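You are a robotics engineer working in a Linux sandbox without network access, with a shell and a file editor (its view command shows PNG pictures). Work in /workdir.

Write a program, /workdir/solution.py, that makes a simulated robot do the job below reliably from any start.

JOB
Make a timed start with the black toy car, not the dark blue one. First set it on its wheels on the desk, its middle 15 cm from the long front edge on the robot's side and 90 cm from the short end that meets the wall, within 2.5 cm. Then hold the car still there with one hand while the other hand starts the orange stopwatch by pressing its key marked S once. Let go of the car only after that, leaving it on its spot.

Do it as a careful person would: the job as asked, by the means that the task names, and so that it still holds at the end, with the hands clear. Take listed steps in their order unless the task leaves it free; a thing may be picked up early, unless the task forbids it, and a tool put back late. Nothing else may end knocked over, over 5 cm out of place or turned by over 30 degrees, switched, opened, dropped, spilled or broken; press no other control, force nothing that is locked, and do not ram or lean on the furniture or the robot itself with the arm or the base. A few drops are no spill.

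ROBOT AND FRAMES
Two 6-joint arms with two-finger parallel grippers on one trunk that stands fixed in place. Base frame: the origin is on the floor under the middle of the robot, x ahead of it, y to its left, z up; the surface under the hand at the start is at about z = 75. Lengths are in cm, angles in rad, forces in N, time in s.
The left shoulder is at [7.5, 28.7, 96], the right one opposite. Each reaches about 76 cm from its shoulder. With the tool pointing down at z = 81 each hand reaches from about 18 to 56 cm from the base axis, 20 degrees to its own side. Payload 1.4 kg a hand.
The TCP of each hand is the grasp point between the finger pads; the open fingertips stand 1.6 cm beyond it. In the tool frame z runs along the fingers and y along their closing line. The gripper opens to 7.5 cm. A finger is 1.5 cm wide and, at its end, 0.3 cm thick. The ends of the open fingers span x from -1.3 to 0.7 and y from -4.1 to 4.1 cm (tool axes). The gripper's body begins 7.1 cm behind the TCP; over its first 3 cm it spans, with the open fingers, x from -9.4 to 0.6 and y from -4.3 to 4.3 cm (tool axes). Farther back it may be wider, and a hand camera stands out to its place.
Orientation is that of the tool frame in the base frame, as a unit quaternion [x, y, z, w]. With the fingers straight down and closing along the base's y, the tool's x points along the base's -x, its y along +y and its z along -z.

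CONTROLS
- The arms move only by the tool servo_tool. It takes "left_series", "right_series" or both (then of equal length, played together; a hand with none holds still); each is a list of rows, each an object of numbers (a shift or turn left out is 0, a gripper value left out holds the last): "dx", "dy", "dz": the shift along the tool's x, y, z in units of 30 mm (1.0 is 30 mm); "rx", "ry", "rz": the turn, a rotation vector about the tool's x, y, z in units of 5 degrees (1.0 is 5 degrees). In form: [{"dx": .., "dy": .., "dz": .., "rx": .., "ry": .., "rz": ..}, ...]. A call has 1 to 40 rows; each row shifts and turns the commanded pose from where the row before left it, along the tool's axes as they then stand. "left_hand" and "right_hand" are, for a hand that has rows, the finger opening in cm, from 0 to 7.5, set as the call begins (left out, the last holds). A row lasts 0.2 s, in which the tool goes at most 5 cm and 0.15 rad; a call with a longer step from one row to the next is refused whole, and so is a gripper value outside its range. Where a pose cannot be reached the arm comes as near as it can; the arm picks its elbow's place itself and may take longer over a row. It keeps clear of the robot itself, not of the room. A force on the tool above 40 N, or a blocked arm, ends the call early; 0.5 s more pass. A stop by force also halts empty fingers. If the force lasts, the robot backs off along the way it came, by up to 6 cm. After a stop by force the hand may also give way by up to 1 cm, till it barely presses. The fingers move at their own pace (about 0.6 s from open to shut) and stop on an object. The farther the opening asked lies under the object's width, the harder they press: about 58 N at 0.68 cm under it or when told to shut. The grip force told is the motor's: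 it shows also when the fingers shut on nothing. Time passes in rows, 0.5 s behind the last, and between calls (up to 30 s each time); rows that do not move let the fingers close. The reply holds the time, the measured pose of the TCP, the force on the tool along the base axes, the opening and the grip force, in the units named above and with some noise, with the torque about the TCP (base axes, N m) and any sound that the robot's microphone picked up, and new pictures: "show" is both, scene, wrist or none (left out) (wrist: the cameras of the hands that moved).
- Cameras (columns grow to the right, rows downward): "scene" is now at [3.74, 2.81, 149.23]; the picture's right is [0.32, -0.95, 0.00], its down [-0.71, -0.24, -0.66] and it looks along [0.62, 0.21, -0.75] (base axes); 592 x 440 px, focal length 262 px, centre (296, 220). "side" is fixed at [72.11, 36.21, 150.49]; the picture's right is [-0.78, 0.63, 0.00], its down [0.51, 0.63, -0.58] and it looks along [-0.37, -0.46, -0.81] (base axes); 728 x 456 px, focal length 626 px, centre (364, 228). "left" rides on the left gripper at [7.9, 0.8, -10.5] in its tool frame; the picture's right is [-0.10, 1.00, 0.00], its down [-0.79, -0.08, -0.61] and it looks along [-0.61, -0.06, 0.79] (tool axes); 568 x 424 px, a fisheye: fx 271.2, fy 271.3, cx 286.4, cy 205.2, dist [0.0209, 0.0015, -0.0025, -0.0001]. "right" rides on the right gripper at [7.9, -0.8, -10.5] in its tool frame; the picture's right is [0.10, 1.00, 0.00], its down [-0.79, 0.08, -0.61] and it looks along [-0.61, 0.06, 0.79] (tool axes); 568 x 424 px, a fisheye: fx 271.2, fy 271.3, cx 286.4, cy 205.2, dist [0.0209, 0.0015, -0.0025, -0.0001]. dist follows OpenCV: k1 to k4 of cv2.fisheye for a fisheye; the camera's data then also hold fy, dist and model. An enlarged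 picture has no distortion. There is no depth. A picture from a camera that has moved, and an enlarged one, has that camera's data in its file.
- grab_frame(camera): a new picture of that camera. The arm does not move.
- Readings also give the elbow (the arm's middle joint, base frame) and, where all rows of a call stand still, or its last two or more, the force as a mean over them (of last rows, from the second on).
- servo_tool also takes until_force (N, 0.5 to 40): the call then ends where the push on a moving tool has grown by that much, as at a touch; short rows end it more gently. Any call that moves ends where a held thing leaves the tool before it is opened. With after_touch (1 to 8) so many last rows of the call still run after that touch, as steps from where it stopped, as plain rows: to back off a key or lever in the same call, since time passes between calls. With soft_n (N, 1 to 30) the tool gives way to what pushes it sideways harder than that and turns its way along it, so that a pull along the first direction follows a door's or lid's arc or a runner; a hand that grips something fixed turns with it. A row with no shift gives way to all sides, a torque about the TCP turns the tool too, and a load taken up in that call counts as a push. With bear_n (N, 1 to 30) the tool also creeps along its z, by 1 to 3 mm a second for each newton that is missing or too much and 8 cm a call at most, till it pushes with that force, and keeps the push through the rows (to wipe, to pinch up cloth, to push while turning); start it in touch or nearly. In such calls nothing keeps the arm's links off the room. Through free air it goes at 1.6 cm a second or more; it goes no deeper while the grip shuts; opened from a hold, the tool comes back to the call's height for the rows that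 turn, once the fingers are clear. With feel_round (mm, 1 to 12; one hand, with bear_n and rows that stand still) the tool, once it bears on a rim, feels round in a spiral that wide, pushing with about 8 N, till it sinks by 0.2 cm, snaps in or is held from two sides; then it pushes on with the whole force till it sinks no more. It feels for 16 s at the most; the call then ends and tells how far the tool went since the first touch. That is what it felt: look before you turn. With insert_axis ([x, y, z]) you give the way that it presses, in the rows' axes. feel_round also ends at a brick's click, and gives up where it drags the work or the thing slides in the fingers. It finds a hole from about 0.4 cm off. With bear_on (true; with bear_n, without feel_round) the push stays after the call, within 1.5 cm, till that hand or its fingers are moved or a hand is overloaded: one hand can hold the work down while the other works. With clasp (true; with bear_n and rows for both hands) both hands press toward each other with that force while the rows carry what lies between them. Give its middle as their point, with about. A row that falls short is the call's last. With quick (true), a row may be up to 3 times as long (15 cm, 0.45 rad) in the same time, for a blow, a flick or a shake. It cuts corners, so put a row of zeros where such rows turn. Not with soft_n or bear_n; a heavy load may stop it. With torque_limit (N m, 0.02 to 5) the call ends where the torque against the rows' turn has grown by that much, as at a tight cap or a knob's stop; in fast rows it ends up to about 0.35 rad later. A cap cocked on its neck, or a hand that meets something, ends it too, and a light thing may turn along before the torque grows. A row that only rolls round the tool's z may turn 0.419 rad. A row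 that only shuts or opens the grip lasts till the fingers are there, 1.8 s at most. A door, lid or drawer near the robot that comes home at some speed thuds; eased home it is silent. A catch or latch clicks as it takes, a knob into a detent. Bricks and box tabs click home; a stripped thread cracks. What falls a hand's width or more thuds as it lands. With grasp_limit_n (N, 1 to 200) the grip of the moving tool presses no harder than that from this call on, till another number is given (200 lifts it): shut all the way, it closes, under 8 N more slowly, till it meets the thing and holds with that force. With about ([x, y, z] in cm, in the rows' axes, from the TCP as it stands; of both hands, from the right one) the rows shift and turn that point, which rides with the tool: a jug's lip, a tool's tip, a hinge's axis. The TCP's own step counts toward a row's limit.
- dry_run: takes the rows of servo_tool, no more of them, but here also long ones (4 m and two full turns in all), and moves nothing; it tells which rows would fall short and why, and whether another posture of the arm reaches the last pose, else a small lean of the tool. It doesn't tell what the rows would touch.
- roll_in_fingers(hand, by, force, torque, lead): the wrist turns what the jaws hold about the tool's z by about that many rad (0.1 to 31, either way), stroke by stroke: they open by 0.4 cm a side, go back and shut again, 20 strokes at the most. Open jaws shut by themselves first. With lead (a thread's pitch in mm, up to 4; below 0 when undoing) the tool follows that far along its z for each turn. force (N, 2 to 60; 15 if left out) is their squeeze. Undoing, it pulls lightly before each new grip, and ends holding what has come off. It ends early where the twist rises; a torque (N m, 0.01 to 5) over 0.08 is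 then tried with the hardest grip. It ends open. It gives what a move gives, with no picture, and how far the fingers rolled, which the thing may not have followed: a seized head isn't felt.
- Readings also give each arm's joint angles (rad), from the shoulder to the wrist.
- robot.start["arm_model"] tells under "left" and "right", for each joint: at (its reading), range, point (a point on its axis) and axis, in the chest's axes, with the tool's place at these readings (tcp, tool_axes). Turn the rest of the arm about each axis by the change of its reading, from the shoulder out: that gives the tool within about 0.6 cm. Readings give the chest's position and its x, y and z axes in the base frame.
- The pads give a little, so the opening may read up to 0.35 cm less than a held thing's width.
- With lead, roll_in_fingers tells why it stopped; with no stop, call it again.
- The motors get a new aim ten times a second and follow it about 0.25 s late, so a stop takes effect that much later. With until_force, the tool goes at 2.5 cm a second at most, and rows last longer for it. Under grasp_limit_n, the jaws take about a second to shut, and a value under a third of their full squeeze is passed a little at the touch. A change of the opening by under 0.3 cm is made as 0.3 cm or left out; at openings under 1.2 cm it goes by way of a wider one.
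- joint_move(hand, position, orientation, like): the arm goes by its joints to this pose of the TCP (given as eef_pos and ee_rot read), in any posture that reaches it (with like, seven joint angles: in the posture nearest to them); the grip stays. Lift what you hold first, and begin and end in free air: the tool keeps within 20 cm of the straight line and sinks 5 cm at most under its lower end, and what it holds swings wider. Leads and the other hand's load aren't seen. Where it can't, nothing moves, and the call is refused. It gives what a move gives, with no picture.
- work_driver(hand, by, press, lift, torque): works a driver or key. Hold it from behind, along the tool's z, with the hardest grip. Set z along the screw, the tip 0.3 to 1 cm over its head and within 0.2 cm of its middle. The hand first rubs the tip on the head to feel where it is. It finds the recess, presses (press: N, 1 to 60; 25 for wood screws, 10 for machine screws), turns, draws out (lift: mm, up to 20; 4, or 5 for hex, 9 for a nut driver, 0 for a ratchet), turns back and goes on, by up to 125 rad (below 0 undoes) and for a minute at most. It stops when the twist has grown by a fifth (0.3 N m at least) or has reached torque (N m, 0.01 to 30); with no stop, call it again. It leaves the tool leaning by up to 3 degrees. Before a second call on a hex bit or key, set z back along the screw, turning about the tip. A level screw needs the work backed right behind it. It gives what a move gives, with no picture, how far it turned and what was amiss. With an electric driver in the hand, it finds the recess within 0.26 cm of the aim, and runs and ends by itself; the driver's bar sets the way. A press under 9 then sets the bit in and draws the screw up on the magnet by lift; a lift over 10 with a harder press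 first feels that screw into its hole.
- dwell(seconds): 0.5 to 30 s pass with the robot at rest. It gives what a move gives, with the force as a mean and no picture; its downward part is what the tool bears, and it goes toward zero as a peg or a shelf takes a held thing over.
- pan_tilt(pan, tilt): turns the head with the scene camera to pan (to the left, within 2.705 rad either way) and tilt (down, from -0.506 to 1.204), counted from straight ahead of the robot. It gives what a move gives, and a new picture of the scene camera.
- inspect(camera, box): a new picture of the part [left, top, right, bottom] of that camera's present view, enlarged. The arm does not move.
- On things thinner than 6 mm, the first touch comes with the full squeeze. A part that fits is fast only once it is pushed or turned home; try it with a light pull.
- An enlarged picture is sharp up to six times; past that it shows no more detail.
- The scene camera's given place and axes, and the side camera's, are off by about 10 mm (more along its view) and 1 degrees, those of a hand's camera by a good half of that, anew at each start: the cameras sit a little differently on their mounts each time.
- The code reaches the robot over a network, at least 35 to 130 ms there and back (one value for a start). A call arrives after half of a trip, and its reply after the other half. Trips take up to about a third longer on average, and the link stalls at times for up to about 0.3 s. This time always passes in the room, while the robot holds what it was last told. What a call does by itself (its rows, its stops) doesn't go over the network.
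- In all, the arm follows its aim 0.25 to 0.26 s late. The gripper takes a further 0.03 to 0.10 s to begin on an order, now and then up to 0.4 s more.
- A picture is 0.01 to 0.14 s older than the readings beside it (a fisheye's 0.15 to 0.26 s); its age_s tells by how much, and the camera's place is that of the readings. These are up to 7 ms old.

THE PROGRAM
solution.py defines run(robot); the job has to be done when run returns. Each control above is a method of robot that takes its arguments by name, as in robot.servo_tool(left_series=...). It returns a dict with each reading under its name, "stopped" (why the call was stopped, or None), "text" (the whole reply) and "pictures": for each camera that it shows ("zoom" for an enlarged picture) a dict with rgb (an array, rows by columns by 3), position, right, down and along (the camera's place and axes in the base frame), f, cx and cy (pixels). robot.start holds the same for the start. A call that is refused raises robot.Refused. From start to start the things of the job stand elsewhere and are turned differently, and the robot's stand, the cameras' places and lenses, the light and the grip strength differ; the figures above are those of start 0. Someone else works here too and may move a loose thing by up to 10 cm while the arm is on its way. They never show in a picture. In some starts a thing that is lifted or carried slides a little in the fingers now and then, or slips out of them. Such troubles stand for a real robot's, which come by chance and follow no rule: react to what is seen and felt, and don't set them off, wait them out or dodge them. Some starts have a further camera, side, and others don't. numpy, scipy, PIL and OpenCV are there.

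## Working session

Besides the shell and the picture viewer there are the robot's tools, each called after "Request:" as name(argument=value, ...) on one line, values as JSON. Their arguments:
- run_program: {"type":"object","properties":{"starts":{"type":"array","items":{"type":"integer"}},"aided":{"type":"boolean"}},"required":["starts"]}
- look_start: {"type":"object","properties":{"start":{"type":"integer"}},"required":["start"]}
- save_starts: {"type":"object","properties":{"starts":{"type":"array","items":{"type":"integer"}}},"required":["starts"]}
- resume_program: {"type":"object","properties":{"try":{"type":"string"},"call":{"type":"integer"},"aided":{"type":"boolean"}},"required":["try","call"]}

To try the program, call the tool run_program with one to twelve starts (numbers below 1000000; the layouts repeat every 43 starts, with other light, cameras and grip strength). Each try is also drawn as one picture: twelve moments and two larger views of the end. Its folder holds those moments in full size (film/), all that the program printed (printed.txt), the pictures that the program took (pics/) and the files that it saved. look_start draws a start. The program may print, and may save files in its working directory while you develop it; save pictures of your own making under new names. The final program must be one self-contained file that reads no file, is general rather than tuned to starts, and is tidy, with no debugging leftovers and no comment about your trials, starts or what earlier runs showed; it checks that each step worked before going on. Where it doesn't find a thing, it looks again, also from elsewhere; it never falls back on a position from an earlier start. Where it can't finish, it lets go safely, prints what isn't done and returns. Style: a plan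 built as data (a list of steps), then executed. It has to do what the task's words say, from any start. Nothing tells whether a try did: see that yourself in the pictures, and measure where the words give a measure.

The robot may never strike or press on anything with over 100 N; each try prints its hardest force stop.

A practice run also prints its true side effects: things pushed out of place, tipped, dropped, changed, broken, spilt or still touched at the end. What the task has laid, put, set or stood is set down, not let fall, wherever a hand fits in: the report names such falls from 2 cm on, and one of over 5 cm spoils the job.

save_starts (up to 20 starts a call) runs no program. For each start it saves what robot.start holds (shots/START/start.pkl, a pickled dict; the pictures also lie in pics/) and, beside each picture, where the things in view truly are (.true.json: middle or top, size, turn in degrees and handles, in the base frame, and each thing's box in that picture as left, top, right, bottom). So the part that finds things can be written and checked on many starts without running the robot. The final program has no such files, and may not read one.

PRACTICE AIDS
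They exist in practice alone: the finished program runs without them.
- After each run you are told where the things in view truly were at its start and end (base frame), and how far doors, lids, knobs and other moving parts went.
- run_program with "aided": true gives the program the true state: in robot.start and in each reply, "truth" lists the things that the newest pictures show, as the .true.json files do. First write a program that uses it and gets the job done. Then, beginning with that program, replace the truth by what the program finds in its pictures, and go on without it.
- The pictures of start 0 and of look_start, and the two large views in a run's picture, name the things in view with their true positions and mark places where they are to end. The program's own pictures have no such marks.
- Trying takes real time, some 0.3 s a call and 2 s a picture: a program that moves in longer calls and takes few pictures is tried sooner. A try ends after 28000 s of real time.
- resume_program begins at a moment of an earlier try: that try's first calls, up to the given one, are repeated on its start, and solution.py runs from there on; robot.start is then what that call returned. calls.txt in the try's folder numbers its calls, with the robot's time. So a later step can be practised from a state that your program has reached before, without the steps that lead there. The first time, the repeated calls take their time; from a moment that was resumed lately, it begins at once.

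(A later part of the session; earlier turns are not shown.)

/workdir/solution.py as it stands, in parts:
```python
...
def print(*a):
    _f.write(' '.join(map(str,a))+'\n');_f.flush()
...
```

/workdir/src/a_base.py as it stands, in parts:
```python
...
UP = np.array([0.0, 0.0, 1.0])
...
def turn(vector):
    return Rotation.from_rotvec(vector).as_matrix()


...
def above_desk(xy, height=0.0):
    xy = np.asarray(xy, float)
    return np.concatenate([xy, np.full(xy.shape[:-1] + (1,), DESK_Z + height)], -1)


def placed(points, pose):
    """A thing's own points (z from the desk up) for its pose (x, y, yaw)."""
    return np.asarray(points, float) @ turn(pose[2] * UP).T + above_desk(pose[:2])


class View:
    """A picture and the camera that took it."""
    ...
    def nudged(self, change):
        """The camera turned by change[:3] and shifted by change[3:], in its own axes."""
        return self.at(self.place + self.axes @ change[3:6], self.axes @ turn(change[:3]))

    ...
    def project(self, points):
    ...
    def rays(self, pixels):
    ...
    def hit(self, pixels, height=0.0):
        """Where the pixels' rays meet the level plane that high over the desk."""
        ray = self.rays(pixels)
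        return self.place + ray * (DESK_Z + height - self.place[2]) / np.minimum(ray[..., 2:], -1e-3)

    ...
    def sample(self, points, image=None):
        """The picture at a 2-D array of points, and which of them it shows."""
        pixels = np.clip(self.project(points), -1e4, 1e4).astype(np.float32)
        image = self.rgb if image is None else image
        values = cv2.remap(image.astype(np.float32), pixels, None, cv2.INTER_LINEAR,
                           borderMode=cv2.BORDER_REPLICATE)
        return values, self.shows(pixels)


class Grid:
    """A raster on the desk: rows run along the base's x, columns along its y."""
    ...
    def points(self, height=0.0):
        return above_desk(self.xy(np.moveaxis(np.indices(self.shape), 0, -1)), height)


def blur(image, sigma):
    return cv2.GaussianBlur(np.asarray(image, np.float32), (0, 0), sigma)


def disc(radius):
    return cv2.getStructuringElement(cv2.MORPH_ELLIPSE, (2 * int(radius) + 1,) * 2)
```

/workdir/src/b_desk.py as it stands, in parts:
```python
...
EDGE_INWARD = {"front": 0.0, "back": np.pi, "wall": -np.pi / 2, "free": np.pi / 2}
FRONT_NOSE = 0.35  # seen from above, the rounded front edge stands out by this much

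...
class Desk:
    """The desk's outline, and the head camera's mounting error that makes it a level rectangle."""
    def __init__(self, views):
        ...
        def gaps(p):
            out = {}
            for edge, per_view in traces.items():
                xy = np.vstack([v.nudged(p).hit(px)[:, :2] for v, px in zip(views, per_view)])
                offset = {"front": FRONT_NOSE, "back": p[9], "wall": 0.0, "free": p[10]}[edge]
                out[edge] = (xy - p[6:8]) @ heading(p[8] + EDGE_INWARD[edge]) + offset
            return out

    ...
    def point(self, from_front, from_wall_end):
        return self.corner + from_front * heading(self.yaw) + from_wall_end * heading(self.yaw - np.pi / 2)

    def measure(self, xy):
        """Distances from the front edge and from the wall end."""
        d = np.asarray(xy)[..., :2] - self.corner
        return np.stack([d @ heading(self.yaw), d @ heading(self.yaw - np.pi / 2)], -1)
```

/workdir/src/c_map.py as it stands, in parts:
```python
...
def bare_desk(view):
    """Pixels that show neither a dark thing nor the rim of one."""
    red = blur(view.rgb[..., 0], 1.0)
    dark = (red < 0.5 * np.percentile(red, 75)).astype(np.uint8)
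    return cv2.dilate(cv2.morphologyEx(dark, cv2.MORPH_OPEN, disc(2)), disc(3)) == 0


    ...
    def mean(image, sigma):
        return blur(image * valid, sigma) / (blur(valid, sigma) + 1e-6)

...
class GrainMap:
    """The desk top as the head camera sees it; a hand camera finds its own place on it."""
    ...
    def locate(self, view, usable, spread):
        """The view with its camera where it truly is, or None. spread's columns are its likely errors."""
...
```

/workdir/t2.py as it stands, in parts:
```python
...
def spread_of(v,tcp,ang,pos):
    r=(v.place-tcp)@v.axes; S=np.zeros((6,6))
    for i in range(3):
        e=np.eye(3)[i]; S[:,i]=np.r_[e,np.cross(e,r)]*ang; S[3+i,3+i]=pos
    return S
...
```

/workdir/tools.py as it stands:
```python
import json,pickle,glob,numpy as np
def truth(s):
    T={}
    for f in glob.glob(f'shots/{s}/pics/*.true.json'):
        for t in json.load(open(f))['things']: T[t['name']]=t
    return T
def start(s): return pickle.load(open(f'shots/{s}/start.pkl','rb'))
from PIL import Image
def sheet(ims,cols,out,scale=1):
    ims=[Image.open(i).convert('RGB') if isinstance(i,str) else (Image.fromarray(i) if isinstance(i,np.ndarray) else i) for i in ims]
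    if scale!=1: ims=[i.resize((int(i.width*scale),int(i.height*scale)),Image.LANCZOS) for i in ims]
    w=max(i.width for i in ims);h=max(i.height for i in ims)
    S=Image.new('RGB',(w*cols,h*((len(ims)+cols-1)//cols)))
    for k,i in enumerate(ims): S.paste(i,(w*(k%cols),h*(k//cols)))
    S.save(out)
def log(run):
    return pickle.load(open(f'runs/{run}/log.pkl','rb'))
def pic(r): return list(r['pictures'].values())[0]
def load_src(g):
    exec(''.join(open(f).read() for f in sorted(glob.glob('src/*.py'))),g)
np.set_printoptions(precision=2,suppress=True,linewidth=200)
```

View /workdir/v/a.png

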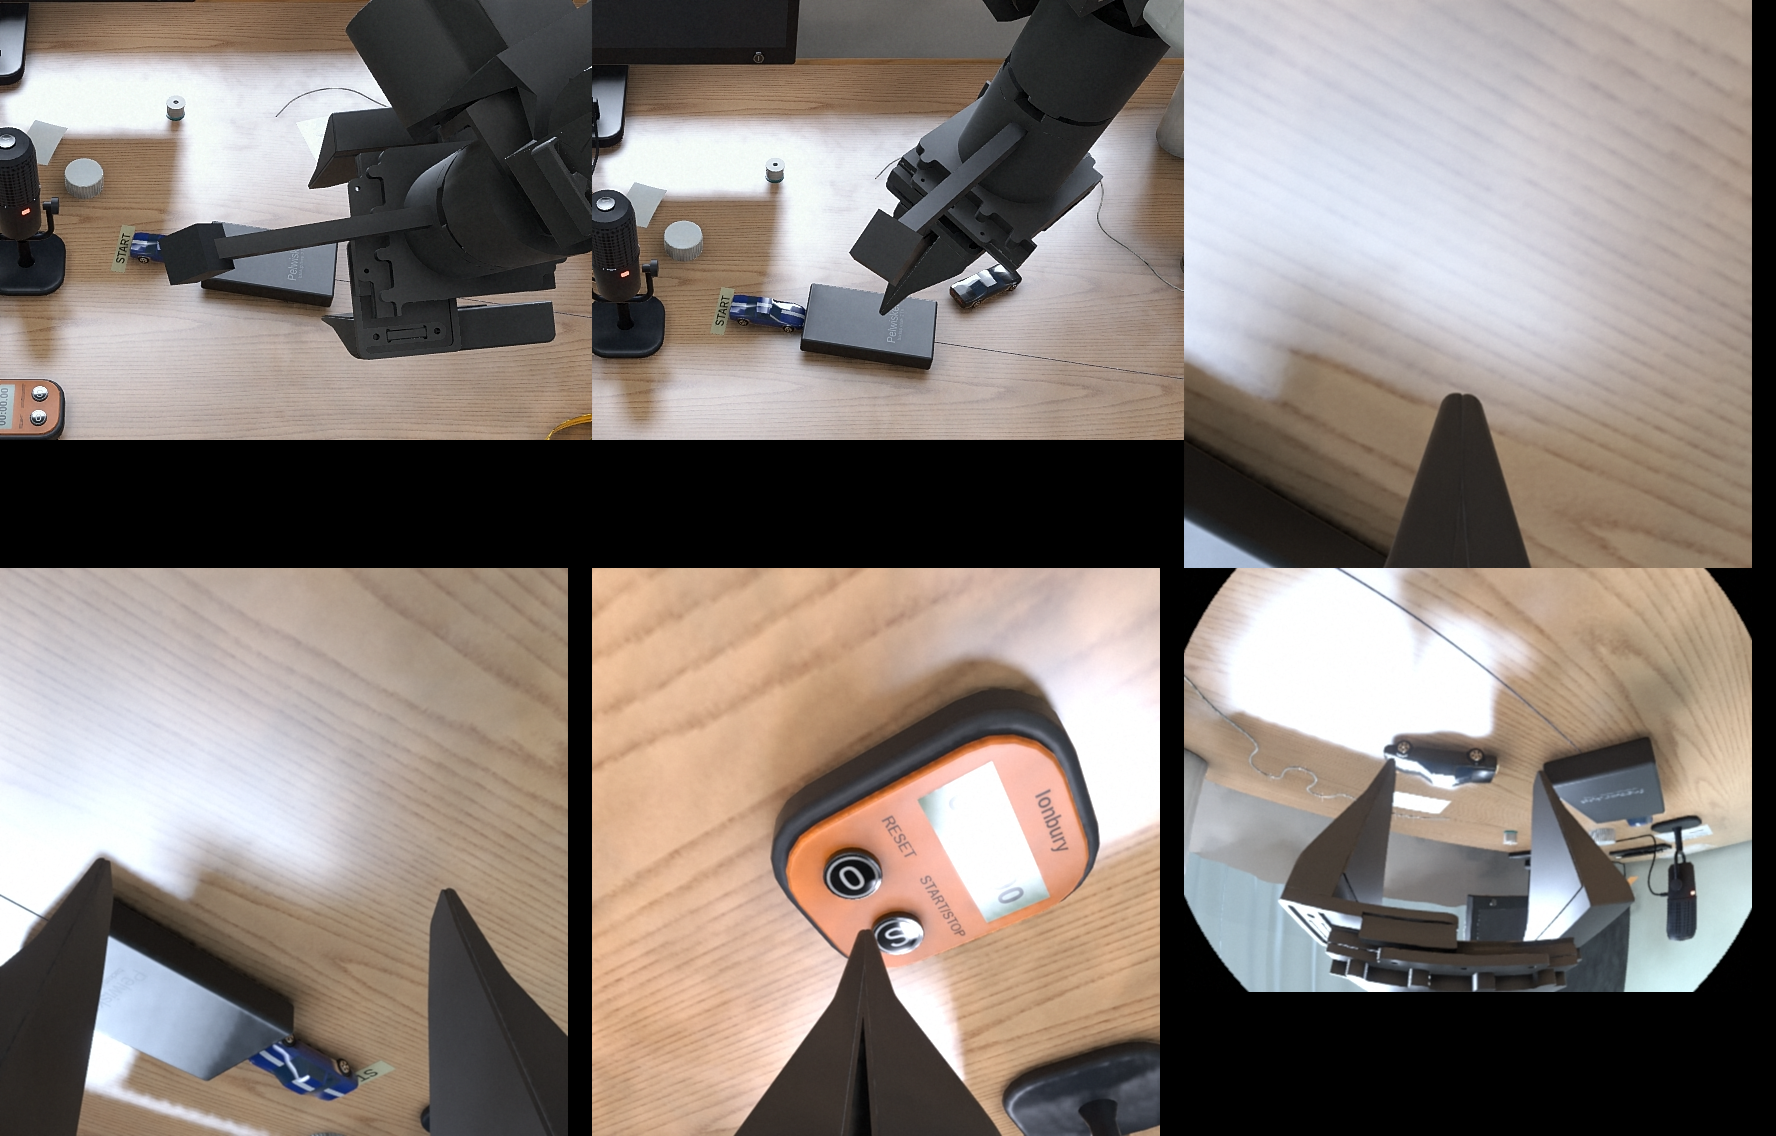

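```bash
cd /workdir; cat > t1.py <<'E'
from tools import *
load_src(globals())
LL=log('006_start26');L=dict(LL)
r=L['open'];R=Rotation.from_quat(r['right_ee_rot']).as_matrix();print(r['right_gripper_width'])
v=View(pic(L['zopen'])); a=v.rays(np.array([[103,291.],[445,321]]))@R; print(a, (v.place-r['right_eef_pos'])@R)
t=7.8/(a[1,1]/np.hypot(a[1,0],a[1,2])-a[0,1]/np.hypot(a[0,0],a[0,2])); print(t,a/np.hypot(a[:,0],a[:,2])[:,None]*t+[7.9,-.8,-10.5])
# start pictures: open tips
for h in ['left','right']:
  O=[]
  for s in range(32):
    d=start(s);v=View(d['pictures'][h]);R=Rotation.from_quat(d[h+'_ee_rot']).as_matrix()
    dark=cv2.morphologyEx((v.rgb[...,0]<.55*np.percentile(v.rgb[...,0],75)).astype(np.uint8),cv2.MORPH_OPEN,np.ones((2,2)))
    P=[]
    for x0 in (175,325):
        w=dark[130:225,x0:x0+75];n,l=cv2.connectedComponents(w);k=np.bincount(l[-1][l[-1]>0]).argmax();ys,xs=np.nonzero(l==k);P.append([x0+xs[ys<=ys.min()+1].mean()-.5,130+ys.min()-1])
    a=v.rays(np.array(P))@R;a/=np.hypot(a[:,0],a[:,2])[:,None];t=7.8/(a[1,1]-a[0,1]);O.append(np.r_[t,a.mean(0)*t+(v.place-d[h+'_eef_pos'])@R])
  O=np.array(O);print(h,np.median(O,0),1.48*np.median(abs(O-np.median(O,0)),0),O[26])
ims=[pic(r)['rgb'][90:290,180:400] for n,r in LL if n=='press']
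sheet([ims[0],ims[-1]]+[Image.open('runs/003_start0/pics/016_side.png').crop((220,40,440,240)),Image.open('runs/003_start0/pics/024_side.png').crop((100,160,320,360))],4,'v/a.png',2)
E
python3 t1.py
```

```text
7.5
[[-0.57 -0.23  0.79]
 [-0.56  0.31  0.77]] [  7.82  -0.76 -10.47]
13.988268788112348 [[-0.25 -4.09  0.87]
 [-0.31  3.71  0.83]]
left [13.95  0.55  0.06  1.19] [0.73 0.57 0.34 0.48] [16.1  -0.17 -0.78  3.45]
right [13.93  0.6  -0.03  1.41] [0.46 0.41 0.3  0.48] [13.78 -0.23 -0.1   0.67]
```

View /workdir/v/a.png

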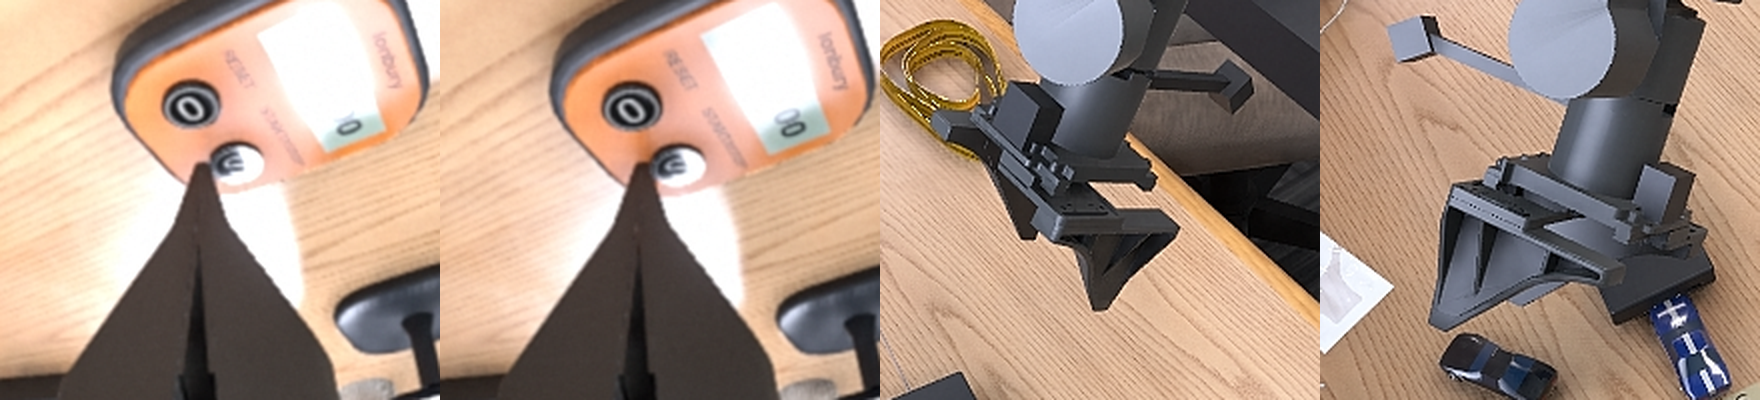

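```bash
cd /workdir; cat > t1.py <<'E'
from tools import *
load_src(globals())
exec(open('exp_head.txt').read().split('_f=')[0])
LL=log('006_start26');L=dict(LL)
d=Desk([View(pic(L[n])) for n in 'lmr'])
M=GrainMap([View(pic(r)).nudged(d.mount) for n,r in LL if n in('tile',)],[15,-60],[100,45])
V=[]
for n,r in LL:
    if n=='car':
        v=View(pic(r));V.append(M.locate(v,bare_desk(v),spread_of(v,np.array(r['right_eef_pos']),.05,1.3)));print(M.dbg[0])
pickle.dump([v.__dict__ for v in V],open('carviews.pkl','wb'))
ims=[]
for v in V:
    u,w=v.project(np.array([61.8,-24.3,76])).astype(int); ims.append(Image.fromarray(v.rgb).crop((u-90,w-90,u+90,w+90)).resize((360,360),Image.LANCZOS))
LL=log('005_start20');L=dict(LL)
d=Desk([View(pic(L[n])) for n in 'lmr'])
M=GrainMap([View(pic(r)).nudged(d.mount) for n,r in LL if n in('tile',)],[15,-60],[100,45])
r=L['w10'];v=View(pic(r));v=M.locate(v,bare_desk(v),spread_of(v,np.array(r['left_eef_pos']),.05,1.3))
P=Grid([-6,-6],[6,6],1/30).points(1.67-75)
for u in (v,View(pic(L['zwatch'])).nudged(d.mount)):
    im=u.sample(placed(P,np.r_[d.point(14.95,68),d.yaw]))[0].astype(np.uint8); im[::30,::3]=255;im[::3,::30]=255; ims.append(im)
sheet(ims,5,'v/a.png')
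E
python3 t1.py
```

```text
4.6390701139794315
3.761716463862228
2.610870926157107
2.531993768310156
4.375023924083668
5.387118748965923
5.905031316805424
5.9076265507384
```

View /workdir/v/a.png

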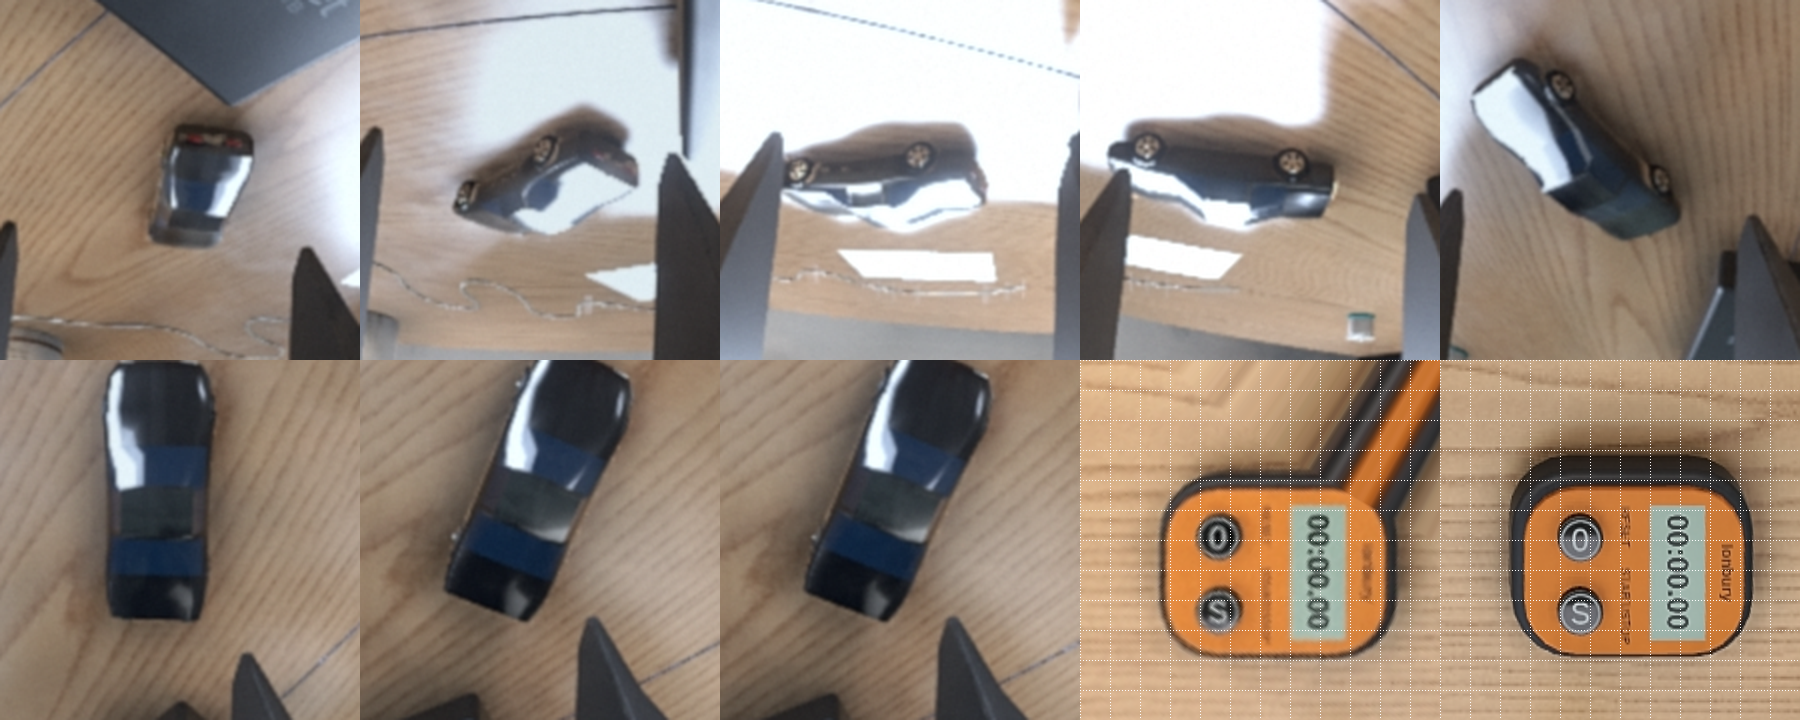

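```bash
cd /workdir; cat > src/d_things.py <<'E'


# ---------------------------------------------------------------- the car and the stopwatch

def both_sides(points):
    return np.array([(x, side * y, z) for x, y, z in points for side in (1, -1)])


CAR_LENGTH, CAR_WIDTH, CAR_HEIGHT = 7.6, 3.0, 1.97
CAR_BODY = both_sides([(-3.8, 1.25, 0.45), (-3.7, 1.15, 1.25), (-2.3, 1.5, 0.2), (-2.3, 1.45, 1.3), (2.4, 1.5, 0.2),
                       (2.2, 1.45, 1.25), (3.3, 1.35, 0.4), (3.3, 1.25, 1.05), (3.8, 0.95, 0.45), (3.8, 0.9, 0.85)])
CAR_CABIN = both_sides([(-2.2, 1.3, 1.35), (-1.0, 1.0, 1.93), (0.3, 1.0, 1.93), (1.6, 1.3, 1.3)])
CAR_PAINT = both_sides([(x, y, 1.2) for x in (-3.4, -3.1, -2.8, -2.5, 2.1, 2.4, 2.7, 3.0) for y in (0.2, 0.6, 1.0)])
WATCH_FACE = 1.67
KEY_S = np.array([1.2, -1.8, 1.9])  # right of the key marked 0, below the display
DISPLAY_MIDDLE, DISPLAY_HALF = np.array([0.0, 1.4]), np.array([2.22, 0.92])


def climb(merit, start, steps):
    """The nearby pose with the highest merit."""
    simplex = np.vstack([start, start + np.diag(steps)])
    found = minimize(lambda p: -merit(p), start, method="Nelder-Mead",
                     options=dict(initial_simplex=simplex, xatol=0.005, fatol=1e-5, maxfev=250))
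    return found.x, -found.fun


def outline(view, hulls):
    """The pixels that these convex solids cover."""
    mask = np.zeros(view.rgb.shape[:2], np.uint8)
    for hull in hulls:
        pixels = np.rint(np.clip(view.project(hull), -2000, 2000) * 16).astype(np.int32)
        cv2.fillConvexPoly(mask, cv2.convexHull(pixels), 1, shift=4)
    return mask


def car_outline(view, pose):
    return outline(view, [placed(CAR_BODY, pose), placed(CAR_CABIN, pose)])


def rounded_box(points, half, radius):
    """Signed distance from a rounded rectangle."""
    q = np.abs(points) - half + radius
    return np.linalg.norm(np.maximum(q, 0), axis=-1) + np.minimum(q.max(-1), 0) - radius


def turned_cells(reach, cell, yaw):
    """A square kernel's cells, in the axes of a thing turned by yaw."""
    n = int(reach / cell)
    return (np.moveaxis(np.indices((2 * n + 1,) * 2), 0, -1) - n) * cell @ turn(yaw * UP)[:2, :2]


def car_candidates(view, grid, usable=None):
    """Scores and rough poses of dark things with the car's size."""
    usable = np.ones(view.rgb.shape[:2]) if usable is None else usable
    values, seen = view.sample(grid.points(1.0), np.dstack([blur(view.rgb[..., 0], 0.8), usable]))
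    seen = (seen & (values[..., 1] > 0.5)).astype(np.float32)
    red = values[..., 0] * seen
    light = (red > 0.6 * np.percentile(view.rgb[..., 0], 70)).astype(np.float32)
    wood = blur(red * light, 6 / grid.cell) / (blur(light, 6 / grid.cell) + 1e-6)
    dark = np.clip((0.65 - red / np.maximum(wood, 100)) / 0.25, 0, 1) * seen
    yaws, scores = np.arange(0, np.pi, np.pi / 18), []
    for yaw in yaws:
        gap = rounded_box(turned_cells(6, grid.cell, yaw), [CAR_LENGTH / 2, CAR_WIDTH / 2 + 0.2], 0.6)
        inside, ring = np.float32(gap < 0), np.float32((gap > 0.6) & (gap < 1.4))
        score = cv2.filter2D(dark, -1, inside / inside.sum() - 1.3 * ring / ring.sum())
        scores.append(score * (cv2.filter2D(seen, -1, ring / ring.sum()) > 0.75))
    best, which = np.max(scores, 0), np.argmax(scores, 0)
    peaks = np.argwhere((best == ndimage.maximum_filter(best, int(6 / grid.cell))) & (best > 0.2))
    return [(best[i, j], np.r_[grid.xy([i, j]), yaws[which[i, j]]]) for i, j in peaks]


def fit_car(view, guess, usable=None):
    """The car's pose near a guess, how well its outline fits (0 to 1) and how blue its paint is."""
    usable = np.ones(view.rgb.shape[:2], bool) if usable is None else usable
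    rough = car_outline(view, guess)
    size = np.sqrt(rough.sum())
    around = (cv2.dilate(rough, disc(size / 3 + 1)) > rough) & usable
    if (rough * usable).sum() < 150 or around.sum() < 150:
        return guess, 0.0, 0.0
    rgb = blur(view.rgb, 0.7)
    wood = np.percentile(rgb[around], 65, axis=0)
    warmth = (rgb[..., 0] - rgb[..., 2]) / (rgb.sum(-1) + 40)
    wood_warmth = (wood[0] - wood[2]) / (wood.sum() + 40)
    dark = np.clip((0.62 - rgb[..., 0] / wood[0]) / 0.24, 0, 1)
    brown = np.clip((warmth / max(wood_warmth, 0.08) - 0.3) / 0.4, 0, 1)
    evidence = (dark * (1 - brown) - brown * (1 - 0.8 * dark) - 0.1 * (1 - dark)) * usable

    def merit(pose):
        return cv2.sumElems(evidence * car_outline(view, pose))[0] / size ** 2

    pose = climb(merit, guess, [0.8, 0.8, 0.2])[0]
    pose = max((climb(merit, pose + [0, 0, flip], [0.2, 0.2, 0.05]) for flip in (0, np.pi)), key=lambda f: f[1])[0]
    inside = car_outline(view, pose)
    ring = (cv2.dilate(inside, disc(size / 4 + 2)) > cv2.dilate(inside, disc(size / 12 + 1))) & usable
    inside = (inside > 0) & usable
    if inside.sum() < 100 or ring.sum() < 100:
        return guess, 0.0, 0.0
    black = dark * (1 - brown)
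    quality = min(1.0, 2.2 * black[inside].mean()) - (brown * (1 - dark))[inside].mean() - 1.5 * black[ring].mean()
    paint = inside & (outline(view, [placed(CAR_CABIN, pose)]) == 0) & (dark > 0.8)
    tint = (rgb[..., 2] - rgb[..., 1]) / (rgb[..., 2] + rgb[..., 1] + 20)
    return pose, float(quality), float(np.percentile(tint[paint], 70)) if paint.any() else 0.0


def watch_pattern(points):
    """1 on the stopwatch's orange face, 0 on its rim, display and keys; and what belongs to it at all."""
    keys = np.linalg.norm(np.stack([np.abs(points[..., 0]), points[..., 1]], -1) - KEY_S[:2], axis=-1) - 0.75
    face = rounded_box(points, [2.8, 3.65], 1.6)
    depth = np.minimum.reduce([-face, keys, rounded_box(points - DISPLAY_MIDDLE, DISPLAY_HALF, 0.05)])
    return np.clip(0.5 + depth / 0.2, 0, 1).astype(np.float32), face < 0.2


def orange(view):
    rgb = view.rgb.astype(np.float32)
    return (rgb[..., 0] - (rgb[..., 1] + rgb[..., 2]) / 2) / (rgb[..., 0] + 60)


def fit_watch(view, guess, usable=None):
    """The stopwatch's pose near a guess and how well its face fits (a correlation)."""
    cells = turned_cells(4.2, 0.08, 0.0)
    pattern, own = watch_pattern(cells)
    points = np.column_stack([cells[own], np.full(own.sum(), WATCH_FACE)])[None]
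    usable = np.ones(view.rgb.shape[:2]) if usable is None else usable
    layers = np.dstack([blur(orange(view), 0.8), usable]).astype(np.float32)

    def merit(pose):
        values, seen = view.sample(placed(points, pose), layers)
        seen = seen[0] & (values[0, :, 1] > 0.5)
        if seen.mean() < 0.5 or values[0, seen, 0].std() < 1e-4:
            return -1.0
        return np.corrcoef(values[0, seen, 0], pattern[own][seen])[0, 1]

    return climb(merit, climb(merit, guess, [0.4, 0.4, 0.1])[0], [0.1, 0.1, 0.03])


def find_watch(view, grid, usable=None):
    """The best match for the stopwatch anywhere in a view."""
    values, seen = view.sample(grid.points(WATCH_FACE), blur(orange(view), 1.0))
    values = values * seen
    best = (-1.0, None)
    for yaw in np.arange(0, 2 * np.pi, np.pi / 18):
        pattern, own = watch_pattern(turned_cells(4.6, grid.cell, yaw))
        mean = np.float32(own / own.sum())
        kernel = (pattern - pattern[own].mean()) / pattern[own].std() * mean
        variance = cv2.filter2D(values ** 2, -1, mean) - cv2.filter2D(values, -1, mean) ** 2
        score = cv2.filter2D(values, -1, kernel) / np.sqrt(np.maximum(variance, 0) + 0.02 ** 2) * seen
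        if score.max() > best[0]:
            best = (score.max(), np.r_[grid.xy(np.unravel_index(score.argmax(), score.shape)), yaw])
    return fit_watch(view, best[1], usable)
E
sed -i '/^CAR_PAINT/d' src/d_things.py
python3 - <<'E'
s=open('src/a_base.py').read()
s=s.replace("cv2.remap(image.astype(np.float32), pixels","cv2.remap(np.asarray(image, np.float32), pixels")
open('src/a_base.py','w').write(s)
s=open('src/b_desk.py').read()
s=s.replace("FRONT_NOSE = 0.35  # seen from above, the rounded front edge stands out by this much","TOP_THICKNESS = 4.0  # of the front edge, the head sees the lower rim\nROUNDING = 0.0  # the ends are rounded off, so they seem to lie this much farther in")
s=s.replace("""                xy = np.vstack([v.nudged(p).hit(px)[:, :2] for v, px in zip(views, per_view)])
                offset = {"front": FRONT_NOSE, "back": p[9], "wall": 0.0, "free": p[10]}[edge]""","""                height = -TOP_THICKNESS if edge == "front" else 0.0
                xy = np.vstack([v.nudged(p).hit(px, height)[:, :2] for v, px in zip(views, per_view)])
                offset = {"front": 0.0, "back": p[9], "wall": -ROUNDING, "free": p[10] - ROUNDING}[edge]""")
open('src/b_desk.py','w').write(s)
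E
cat > t1.py <<'E'
from tools import *
import time
load_src(globals())
exec(open('exp_head.txt').read().split('_f=')[0])
ims=[]
def show(v,p):
    k=4;u,w=v.project(above_desk(p[:2],1)).astype(int);h=75
    im=np.array(Image.fromarray(v.rgb).crop((u-h,w-h,u+h,w+h)).resize((300,300),Image.LANCZOS))
    for H in (CAR_BODY,CAR_CABIN):
        q=((v.project(placed(H,p))-[u-h,w-h]+.5)*2-.5);cv2.polylines(im,[cv2.convexHull(np.rint(q*16).astype(np.int32))],True,(0,255,0),1,cv2.LINE_AA,4)
    ims.append(im)
for k,dv in enumerate(pickle.load(open('carviews.pkl','rb'))):
    v=View.__new__(View);v.__dict__=dv
    p,q,b=fit_car(v,np.array([61.8,-24.3,-1.06]));print(p,q,b)
    if k in(0,2,3,4,5,6):show(v,p)
G=Grid([20,-60],[100,45],.2)
for run in ['005_start%d'%s for s in [14,7,18,30,15,20]]+['006_start26']:
    s=int(run.split('start')[1]);LL=log(run);L=dict(LL)
    d=Desk([View(pic(L[n])) for n in 'lmr']);T=truth(s); c=np.array(T['oak desk']['centre'][:2])+[-37.85,91.5]
    V=[View(pic(r)).nudged(d.mount) for n,r in LL if n=='tile']
    t=time.time();W=[find_watch(v,G) for v in V];w=max(W,key=lambda x:x[1])
    print(s,d.dbg[2][9:],'watch',np.array([x[1] for x in W]),d.measure(w[0])-[14.95,68],'%.1f'%np.degrees(w[0][2]-d.yaw),'%.1fs'%(time.time()-t))
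    for v in V:
        for sc,p in car_candidates(v,G):
            p,q,b=fit_car(v,p);e=d.measure(p)-(np.array(T['black toy car']['centre'][:2])-c)*[1,-1]
            print('    %.2f q %.2f blue %.2f'%(sc,q,b),e,'%.1f'%np.degrees(p[2]-d.yaw))
            if abs(e).max()<3 and v is V[3]: show(v,p)
sheet(ims[:12],6,'v/a.png')
E
python3 t1.py
```

```text
[ 63.21 -24.94  -1.08] 0.9565175771713257 0.03719019144773483
[ 62.6  -24.39   2.12] 0.9052899479866028 0.03203253820538521
[ 61.95 -25.67   1.84] 0.8746046423912048 0.043231312185525894
[ 63.08 -25.13   1.93] 0.8981553316116333 0.0460435226559639
[ 63.11 -25.16  -1.07] 0.9779358506202698 0.030598945915699005
[ 63.09 -25.16  -1.07] 0.9894550442695618 0.06882411241531372
[ 63.09 -25.15  -1.07] 0.9644227027893066 0.06889114528894424
[ 63.09 -25.16  -1.07] 0.9645776152610779 0.06809019297361374
14 [ 75.69 182.95] watch [0.92 0.39 0.93 0.47] [ 0.01 -0.37] 0.5 3.6s
    0.29 q -0.04 blue 0.00 [-35.24 -35.  ] 17.5
    0.41 q 0.00 blue 0.00 [-45.65 -52.45] 88.2
    0.43 q 0.00 blue 0.00 [-45.76 -17.84] 88.2
    0.42 q 0.08 blue 0.02 [-29.28 -35.65] 273.8
    0.40 q -0.50 blue 0.01 [-50.84   5.68] 237.6
    0.44 q -0.50 blue 0.01 [-50.59  13.98] 51.1
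    0.43 q 0.15 blue 0.01 [-31.25 -35.07] 91.8
    0.59 q 0.43 blue 0.08 [-10.49 -34.52] 121.1
    0.51 q 0.90 blue 0.21 [ -8.79 -19.8 ] 258.1
    0.59 q 0.95 blue 0.22 [ -8.71 -19.78] 259.1
    0.59 q 0.57 blue 0.04 [  0.17 -59.31] 90.7
    0.41 q 0.50 blue 0.04 [  3.49 -36.56] 278.2
    0.55 q 0.19 blue 0.03 [ 10.28 -59.57] 129.5
    0.51 q 0.56 blue 0.08 [ 18.3  -48.32] 272.4
    0.50 q 0.86 blue 0.08 [ 18.32 -47.34] 272.1
    0.44 q 0.82 blue 0.07 [ 18.14 -47.39] 272.2
    0.21 q 0.00 blue 0.00 [-29.69  17.89] 88.2
    0.65 q 0.29 blue 0.03 [-12.59  -7.09] 80.5
    0.62 q 0.71 blue 0.15 [ -9.7  -17.75] 241.2
    0.45 q 0.69 blue 0.16 [ -9.68 -17.75] 241.6
    0.27 q 0.00 blue 0.00 [-3.42 17.17] -31.0
    0.64 q 0.89 blue 0.08 [0.59 0.04] 115.3
    0.34 q -0.06 blue -0.10 [ 3.72 31.55] -42.3
    0.36 q 0.00 blue 0.00 [11.16 35.8 ] 168.2
    0.39 q 0.00 blue 0.00 [14.43 27.5 ] 168.2
    0.39 q 0.00 blue 0.00 [15.95 36.36] 168.2
7 [ 75.44 183.01] watch [0.92 0.66 0.28 0.47] [ 0.22 -0.07] 1.0 3.6s
    0.21 q 0.00 blue 0.00 [-42.25 -38.12] 70.9
    0.20 q 0.00 blue 0.00 [-42.13 -43.12] 100.9
    0.24 q 0.00 blue 0.00 [-42.31 -54.92] 70.9
    0.37 q -0.08 blue 0.00 [-27.28 -37.22] 86.7
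    0.67 q 0.62 blue 0.06 [ -9.22 -37.88] 91.6
    0.32 q 0.95 blue 0.20 [ -6.71 -22.97] 258.1
    0.21 q 0.22 blue -0.03 [-45.69  11.5 ] 193.2
    0.23 q 0.51 blue -0.03 [-43.52  -7.49] 90.2
    0.25 q 0.00 blue 0.00 [-28.22  15.87] 100.9
    0.52 q 0.21 blue 0.02 [-10.73 -10.47] 79.1
    0.49 q 0.89 blue 0.18 [ -6.83 -22.12] 259.6
    0.59 q 0.44 blue 0.06 [ -9.53 -37.81] 271.9
    0.55 q 0.94 blue 0.21 [ -6.96 -23.09] 257.8
    0.59 q 0.57 blue 0.02 [  1.97 -62.95] 90.5
    0.37 q 0.50 blue 0.01 [  1.97 -39.78] 165.3
    0.37 q 0.40 blue 0.01 [  3.46 -40.06] 95.6
    0.57 q -0.07 blue 0.02 [ 10.73 -63.81] 150.8
    0.40 q -0.11 blue 0.09 [ 21.51 -53.2 ] 108.6
    0.27 q -0.17 blue 0.11 [ 21.81 -51.06] 276.0
    0.35 q 0.55 blue 0.01 [ 22.63 -60.79] 181.9
    0.41 q 0.09 blue 0.10 [ 23.89 -50.82] 104.0
    0.32 q -0.25 blue 0.10 [ 22.72 -50.97] 117.5
    0.55 q 0.21 blue 0.02 [-10.75 -10.31] 80.7
    0.50 q 0.87 blue 0.19 [ -7.09 -22.8 ] 257.5
    0.54 q 0.93 blue 0.20 [ -7.02 -23.01] 258.3
    0.22 q 0.00 blue 0.00 [-2.52 22.28] 30.9
    0.62 q 0.78 blue 0.05 [1.43 1.14] 296.4
    0.30 q 0.00 blue 0.00 [ 4.54 26.17] 160.9
    0.35 q 0.00 blue 0.00 [15.21 30.61] 150.9
    0.37 q 0.00 blue 0.00 [17.77 15.36] 331.1
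18 [ 74.97 183.2 ] watch [0.94 0.46 0.54 0.51] [ 0.14 -0.7 ] 0.7 3.4s
    0.36 q -0.03 blue 0.01 [-27.97 -28.96] 87.9
    0.44 q 0.79 blue 0.23 [ -7.84 -14.87] 255.5
    0.63 q 0.28 blue 0.06 [ -9.59 -29.66] 126.5
    0.62 q 0.27 blue 0.06 [-10.01 -29.51] 119.4
    0.50 q 0.89 blue 0.23 [ -7.7  -14.95] 255.2
    0.45 q 0.16 blue 0.00 [-11.29  -4.2 ] 259.1
    0.43 q 0.43 blue 0.02 [-9.99 -9.64] 238.8
    0.60 q 0.44 blue 0.06 [-10.46 -29.49] 91.0
    0.50 q 0.88 blue 0.23 [ -7.86 -15.01] 258.2
    0.39 q 0.33 blue 0.01 [  1.06 -32.77] 165.4
    0.45 q -0.09 blue 0.03 [  8.25 -53.88] 145.0
    0.37 q 0.28 blue 0.01 [  1.24 -32.78] 167.6
    0.39 q -0.07 blue 0.03 [  7.45 -53.76] 141.4
    0.34 q -0.10 blue 0.10 [ 20.35 -42.67] 98.9
    0.36 q -0.26 blue 0.04 [ 24.67 -49.87] -61.9
    0.28 q 0.32 blue 0.10 [ 22.19 -41.87] 102.9
    0.35 q -0.04 blue 0.05 [ 29.67 -37.61] 110.7
    0.60 q 0.86 blue -0.02 [ 33.84 -15.61] 90.8
    0.57 q 0.55 blue -0.01 [ 33.63 -28.79] 271.8
    0.55 q 0.75 blue -0.01 [ 33.69 -26.08] 271.6
    0.44 q 0.22 blue 0.01 [-11.54  -2.41] 79.1
    0.44 q 0.18 blue -0.01 [-10.98  -6.36] 258.4
    0.52 q 0.66 blue 0.08 [1.26 0.08] 297.3
    0.23 q -0.23 blue -0.08 [ 4.33 35.74] 60.7
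    0.53 q 0.00 blue 0.00 [28.58 39.9 ] -29.6
    0.53 q 0.00 blue 0.00 [25.64 46.27] 149.6
30 [ 74.79 182.97] watch [0.95 0.53 0.46 0.44] [ 0.08 -0.18] 0.6 3.4s
    0.48 q 0.00 blue 0.00 [-54.48 -38.08] -0.4
    0.48 q 0.99 blue -0.01 [-54.55  -1.13] 348.8
    0.47 q 0.00 blue 0.00 [-52.48 -11.06] 89.6
    0.46 q 0.00 blue 0.00 [-52.22 -19.06] 89.6
    0.39 q 0.03 blue 0.03 [-35.89 -22.94] 87.3
    0.51 q 0.89 blue 0.17 [-16.65  -6.67] 61.9
    0.86 q 0.89 blue 0.08 [-18.53 -23.51] 272.3
    0.48 q 0.45 blue 0.00 [-52.47   2.64] 270.0
    0.39 q 0.29 blue 0.00 [-52.5   28.19] 86.0
    0.48 q 0.27 blue 0.03 [-19.59   3.61] 81.2
    0.45 q 0.37 blue 0.04 [-18.16  -2.73] 75.7
    0.51 q 0.85 blue 0.25 [-15.83  -9.05] 258.2
    0.59 q 0.36 blue 0.08 [-18.19 -23.51] 274.9
    0.59 q 0.90 blue 0.26 [-15.83  -9.09] 258.6
    0.39 q 0.26 blue 0.03 [ -6.66 -26.9 ] 164.5
    0.52 q 0.43 blue 0.03 [ -6.55 -48.49] 90.0
    0.37 q 0.43 blue 0.04 [ -3.09 -26.7 ] 286.0
    0.37 q 0.43 blue 0.04 [ -3.   -26.81] 293.6
    0.66 q 0.90 blue 0.08 [1.32 0.31] 298.4
    0.35 q -0.11 blue 0.03 [  1.04 -48.18] 137.3
    0.35 q -0.09 blue 0.09 [ 12.45 -37.98] 103.8
    0.20 q -0.22 blue 0.11 [ 13.11 -36.32] 277.3
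    0.33 q 0.01 blue 0.06 [ 16.65 -44.09] -87.2
    0.40 q 0.70 blue 0.04 [ 16.79 -46.34] 175.5
    0.32 q -0.03 blue 0.09 [ 12.18 -38.26] 99.2
    0.28 q -0.19 blue 0.11 [ 13.99 -35.28] 121.6
    0.46 q 0.30 blue 0.03 [-19.56   3.59] 81.5
    0.43 q 0.42 blue 0.03 [-17.99  -3.71] 249.9
    0.29 q -0.09 blue -0.09 [-4.15 41.4 ] 318.0
    0.70 q 0.89 blue 0.07 [1.27 0.34] 296.7
    0.47 q 0.00 blue 0.00 [12.67 48.83] 149.6
    0.51 q 0.00 blue 0.00 [16.85 51.86] 139.6
15 [ 75.23 183.13] watch [0.95 0.24 0.32 0.39] [ 0.09 -0.52] 0.5 3.6s
    0.47 q 0.00 blue 0.00 [-47.44  -7.27] -1.2
    0.29 q 0.00 blue 0.00 [-47.08 -25.06] -1.2
    0.30 q 0.00 blue 0.00 [-46.85 -36.06] -1.2
    0.49 q 0.00 blue 0.00 [-46.71 -42.66] -1.2
    0.36 q -0.05 blue -0.02 [-28.47 -17.21] 88.4
    0.62 q 0.98 blue 0.02 [-11.75 -17.78] 89.1
    0.49 q 0.00 blue 0.00 [-47.42  -8.47] -1.2
    0.49 q -0.03 blue -0.04 [-45.92  24.6 ] 74.6
    0.57 q 0.57 blue -0.01 [-11.8    9.54] 77.8
    0.49 q 0.54 blue -0.01 [-11.06   5.41] 78.7
    0.59 q 0.43 blue 0.03 [-10.82 -17.81] 89.1
    0.59 q 0.96 blue 0.23 [-8.29 -3.35] 258.7
    0.42 q 0.97 blue 0.09 [0.83 0.31] 110.7
    0.32 q 0.47 blue -0.02 [  1.58 -18.88] 160.0
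    0.60 q 0.55 blue -0.01 [  0.96 -42.79] 97.6
    0.38 q 0.35 blue -0.01 [  2.95 -19.16] 212.8
    0.60 q -0.04 blue -0.01 [  7.08 -43.06] 131.7
    0.36 q -0.15 blue 0.07 [ 20.81 -32.45] -78.4
    0.22 q -0.10 blue 0.06 [ 20.92 -31.1 ] 95.0
    0.45 q 0.83 blue -0.00 [ 21.95 -40.68] 178.7
    0.31 q -0.00 blue 0.06 [ 21.98 -30.66] 289.8
    0.45 q 0.40 blue -0.01 [-11.9    9.47] 80.5
    0.36 q 0.01 blue -0.03 [-11.03   4.83] 259.5
    0.52 q 0.89 blue 0.22 [-8.41 -3.08] 258.3
    0.68 q 0.85 blue 0.01 [ 0.66 -0.18] 298.0
20 [ 75.08 183.09] watch [0.94 0.4  0.96 0.45] [ 0.13 -0.45] 0.6 3.5s
    0.24 q 0.00 blue 0.00 [-50.43 -36.04] -1.0
    0.28 q 0.00 blue 0.00 [-50.61 -14.04] -1.0
    0.30 q 0.00 blue 0.00 [-50.09 -21.23] 89.0
    0.38 q 0.00 blue 0.00 [-49.74 -41.23] 89.0
    0.43 q 0.00 blue 0.00 [-49.52  -8.02] 89.0
    0.38 q 0.02 blue -0.01 [-32.97 -22.96] 85.6
    0.28 q -0.20 blue -0.03 [-51.19  15.53] 246.0
    0.26 q 0.00 blue 0.00 [-50.81  20.16] -1.0
    0.27 q 0.00 blue 0.00 [-50.67  12.16] -1.0
    0.40 q 0.00 blue 0.00 [-49.54  -6.82] 89.0
    0.44 q -0.10 blue -0.03 [-51.09  24.03] 57.6
    0.33 q 0.98 blue 0.03 [-16.36   3.65] 259.3
    0.60 q 0.40 blue 0.06 [-15.21 -23.5 ] 93.4
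    0.63 q 0.75 blue 0.03 [-13.    -3.31] 339.0
    0.49 q 0.23 blue 0.04 [-13.24  -4.85] 88.3
    0.33 q 0.21 blue -0.00 [ -2.06 -25.73] 164.8
    0.60 q 0.57 blue 0.01 [ -3.63 -48.57] 89.8
    0.41 q 0.98 blue 0.10 [0.88 0.58] 111.7
    0.41 q 0.20 blue 0.00 [ -0.71 -26.19] 218.6
    0.59 q 0.04 blue -0.00 [  5.07 -48.55] 125.3
    0.55 q -0.03 blue 0.04 [ 15.4  -42.74] 98.2
    0.52 q -0.04 blue 0.07 [ 15.41 -39.46] 97.9
    0.58 q 0.65 blue 0.03 [-14.66   5.82] 336.0
    0.34 q 0.18 blue 0.04 [-14.15  -1.84] 101.0
    0.41 q 0.29 blue 0.04 [-14.76  -1.73] 72.7
    0.32 q -0.48 blue -0.14 [-5.33 38.45] 324.2
    0.80 q 0.94 blue 0.01 [0.69 0.03] 297.3
    0.57 q 0.00 blue 0.00 [13.91 48.1 ] 149.0
26 [ 75.08 182.95] watch [0.94 0.58 0.42 0.5 ] [ 0.13 -0.44] 0.5 3.5s
    0.21 q 0.00 blue 0.00 [-41.57 -51.33] -1.2
    0.31 q 0.00 blue 0.00 [-41.48 -55.93] -1.2
    0.20 q 0.00 blue 0.00 [-38.19 -30.66] 108.8
    0.20 q 0.00 blue 0.00 [-38.1  -25.65] 78.8
    0.39 q -0.04 blue 0.01 [-23.54 -37.64] 270.3
    0.59 q 0.51 blue 0.06 [ -5.71 -37.19] 94.1
    0.40 q 0.95 blue 0.24 [ -2.87 -22.51] 258.2
    0.27 q 0.61 blue -0.01 [-39.64 -12.19] 89.9
    0.26 q 0.54 blue -0.01 [-39.64 -11.88] 89.7
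    0.28 q 0.43 blue -0.01 [-39.61  -1.26] 89.9
    0.29 q 0.42 blue -0.01 [-39.66  -5.98] 90.2
    0.26 q 0.42 blue -0.01 [-39.64   8.88] 89.0
    0.28 q 0.43 blue -0.01 [-39.62   4.62] 90.0
    0.48 q 0.24 blue 0.02 [-6.95 -9.93] 81.5
    0.46 q 0.90 blue 0.23 [ -2.89 -22.32] 77.8
    0.59 q 0.38 blue 0.07 [ -5.55 -37.18] 271.8
    0.46 q 0.93 blue 0.25 [ -3.11 -22.68] 259.7
    0.66 q 0.96 blue 0.25 [ -3.06 -22.61] 260.6
    0.33 q 0.37 blue 0.02 [  5.85 -39.19] 164.9
    0.59 q 0.57 blue 0.02 [  5.83 -62.21] 92.8
    0.35 q 0.29 blue 0.01 [  5.97 -39.18] 164.7
    0.57 q -0.17 blue 0.02 [ 11.39 -62.85] 141.0
    0.51 q -0.20 blue 0.04 [ 30.81 -58.59] 141.2
    0.24 q -0.06 blue 0.09 [ 26.68 -49.64] 116.6
    0.41 q 0.22 blue 0.02 [ 26.75 -60.1 ] 181.3
    0.44 q -0.05 blue 0.07 [ 28.94 -51.97] 269.5
    0.35 q -0.43 blue 0.08 [ 28.32 -51.47] 115.7
    0.51 q 0.25 blue 0.02 [-6.9  -9.94] 80.4
    0.51 q 0.94 blue 0.22 [ -3.09 -22.46] 81.2
    0.50 q 0.94 blue 0.21 [ -3.09 -22.12] 82.0
    0.74 q 1.00 blue 0.05 [1.1  0.55] 296.2
    0.21 q -0.00 blue 0.00 [7.83 6.78] -387.4
    0.33 q 0.00 blue 0.00 [ 5.84 26.66] 48.8
    0.34 q -0.00 blue 0.00 [26.55 30.81] -34.3
    0.55 q 0.00 blue 0.00 [23.88 34.43] 148.8
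```

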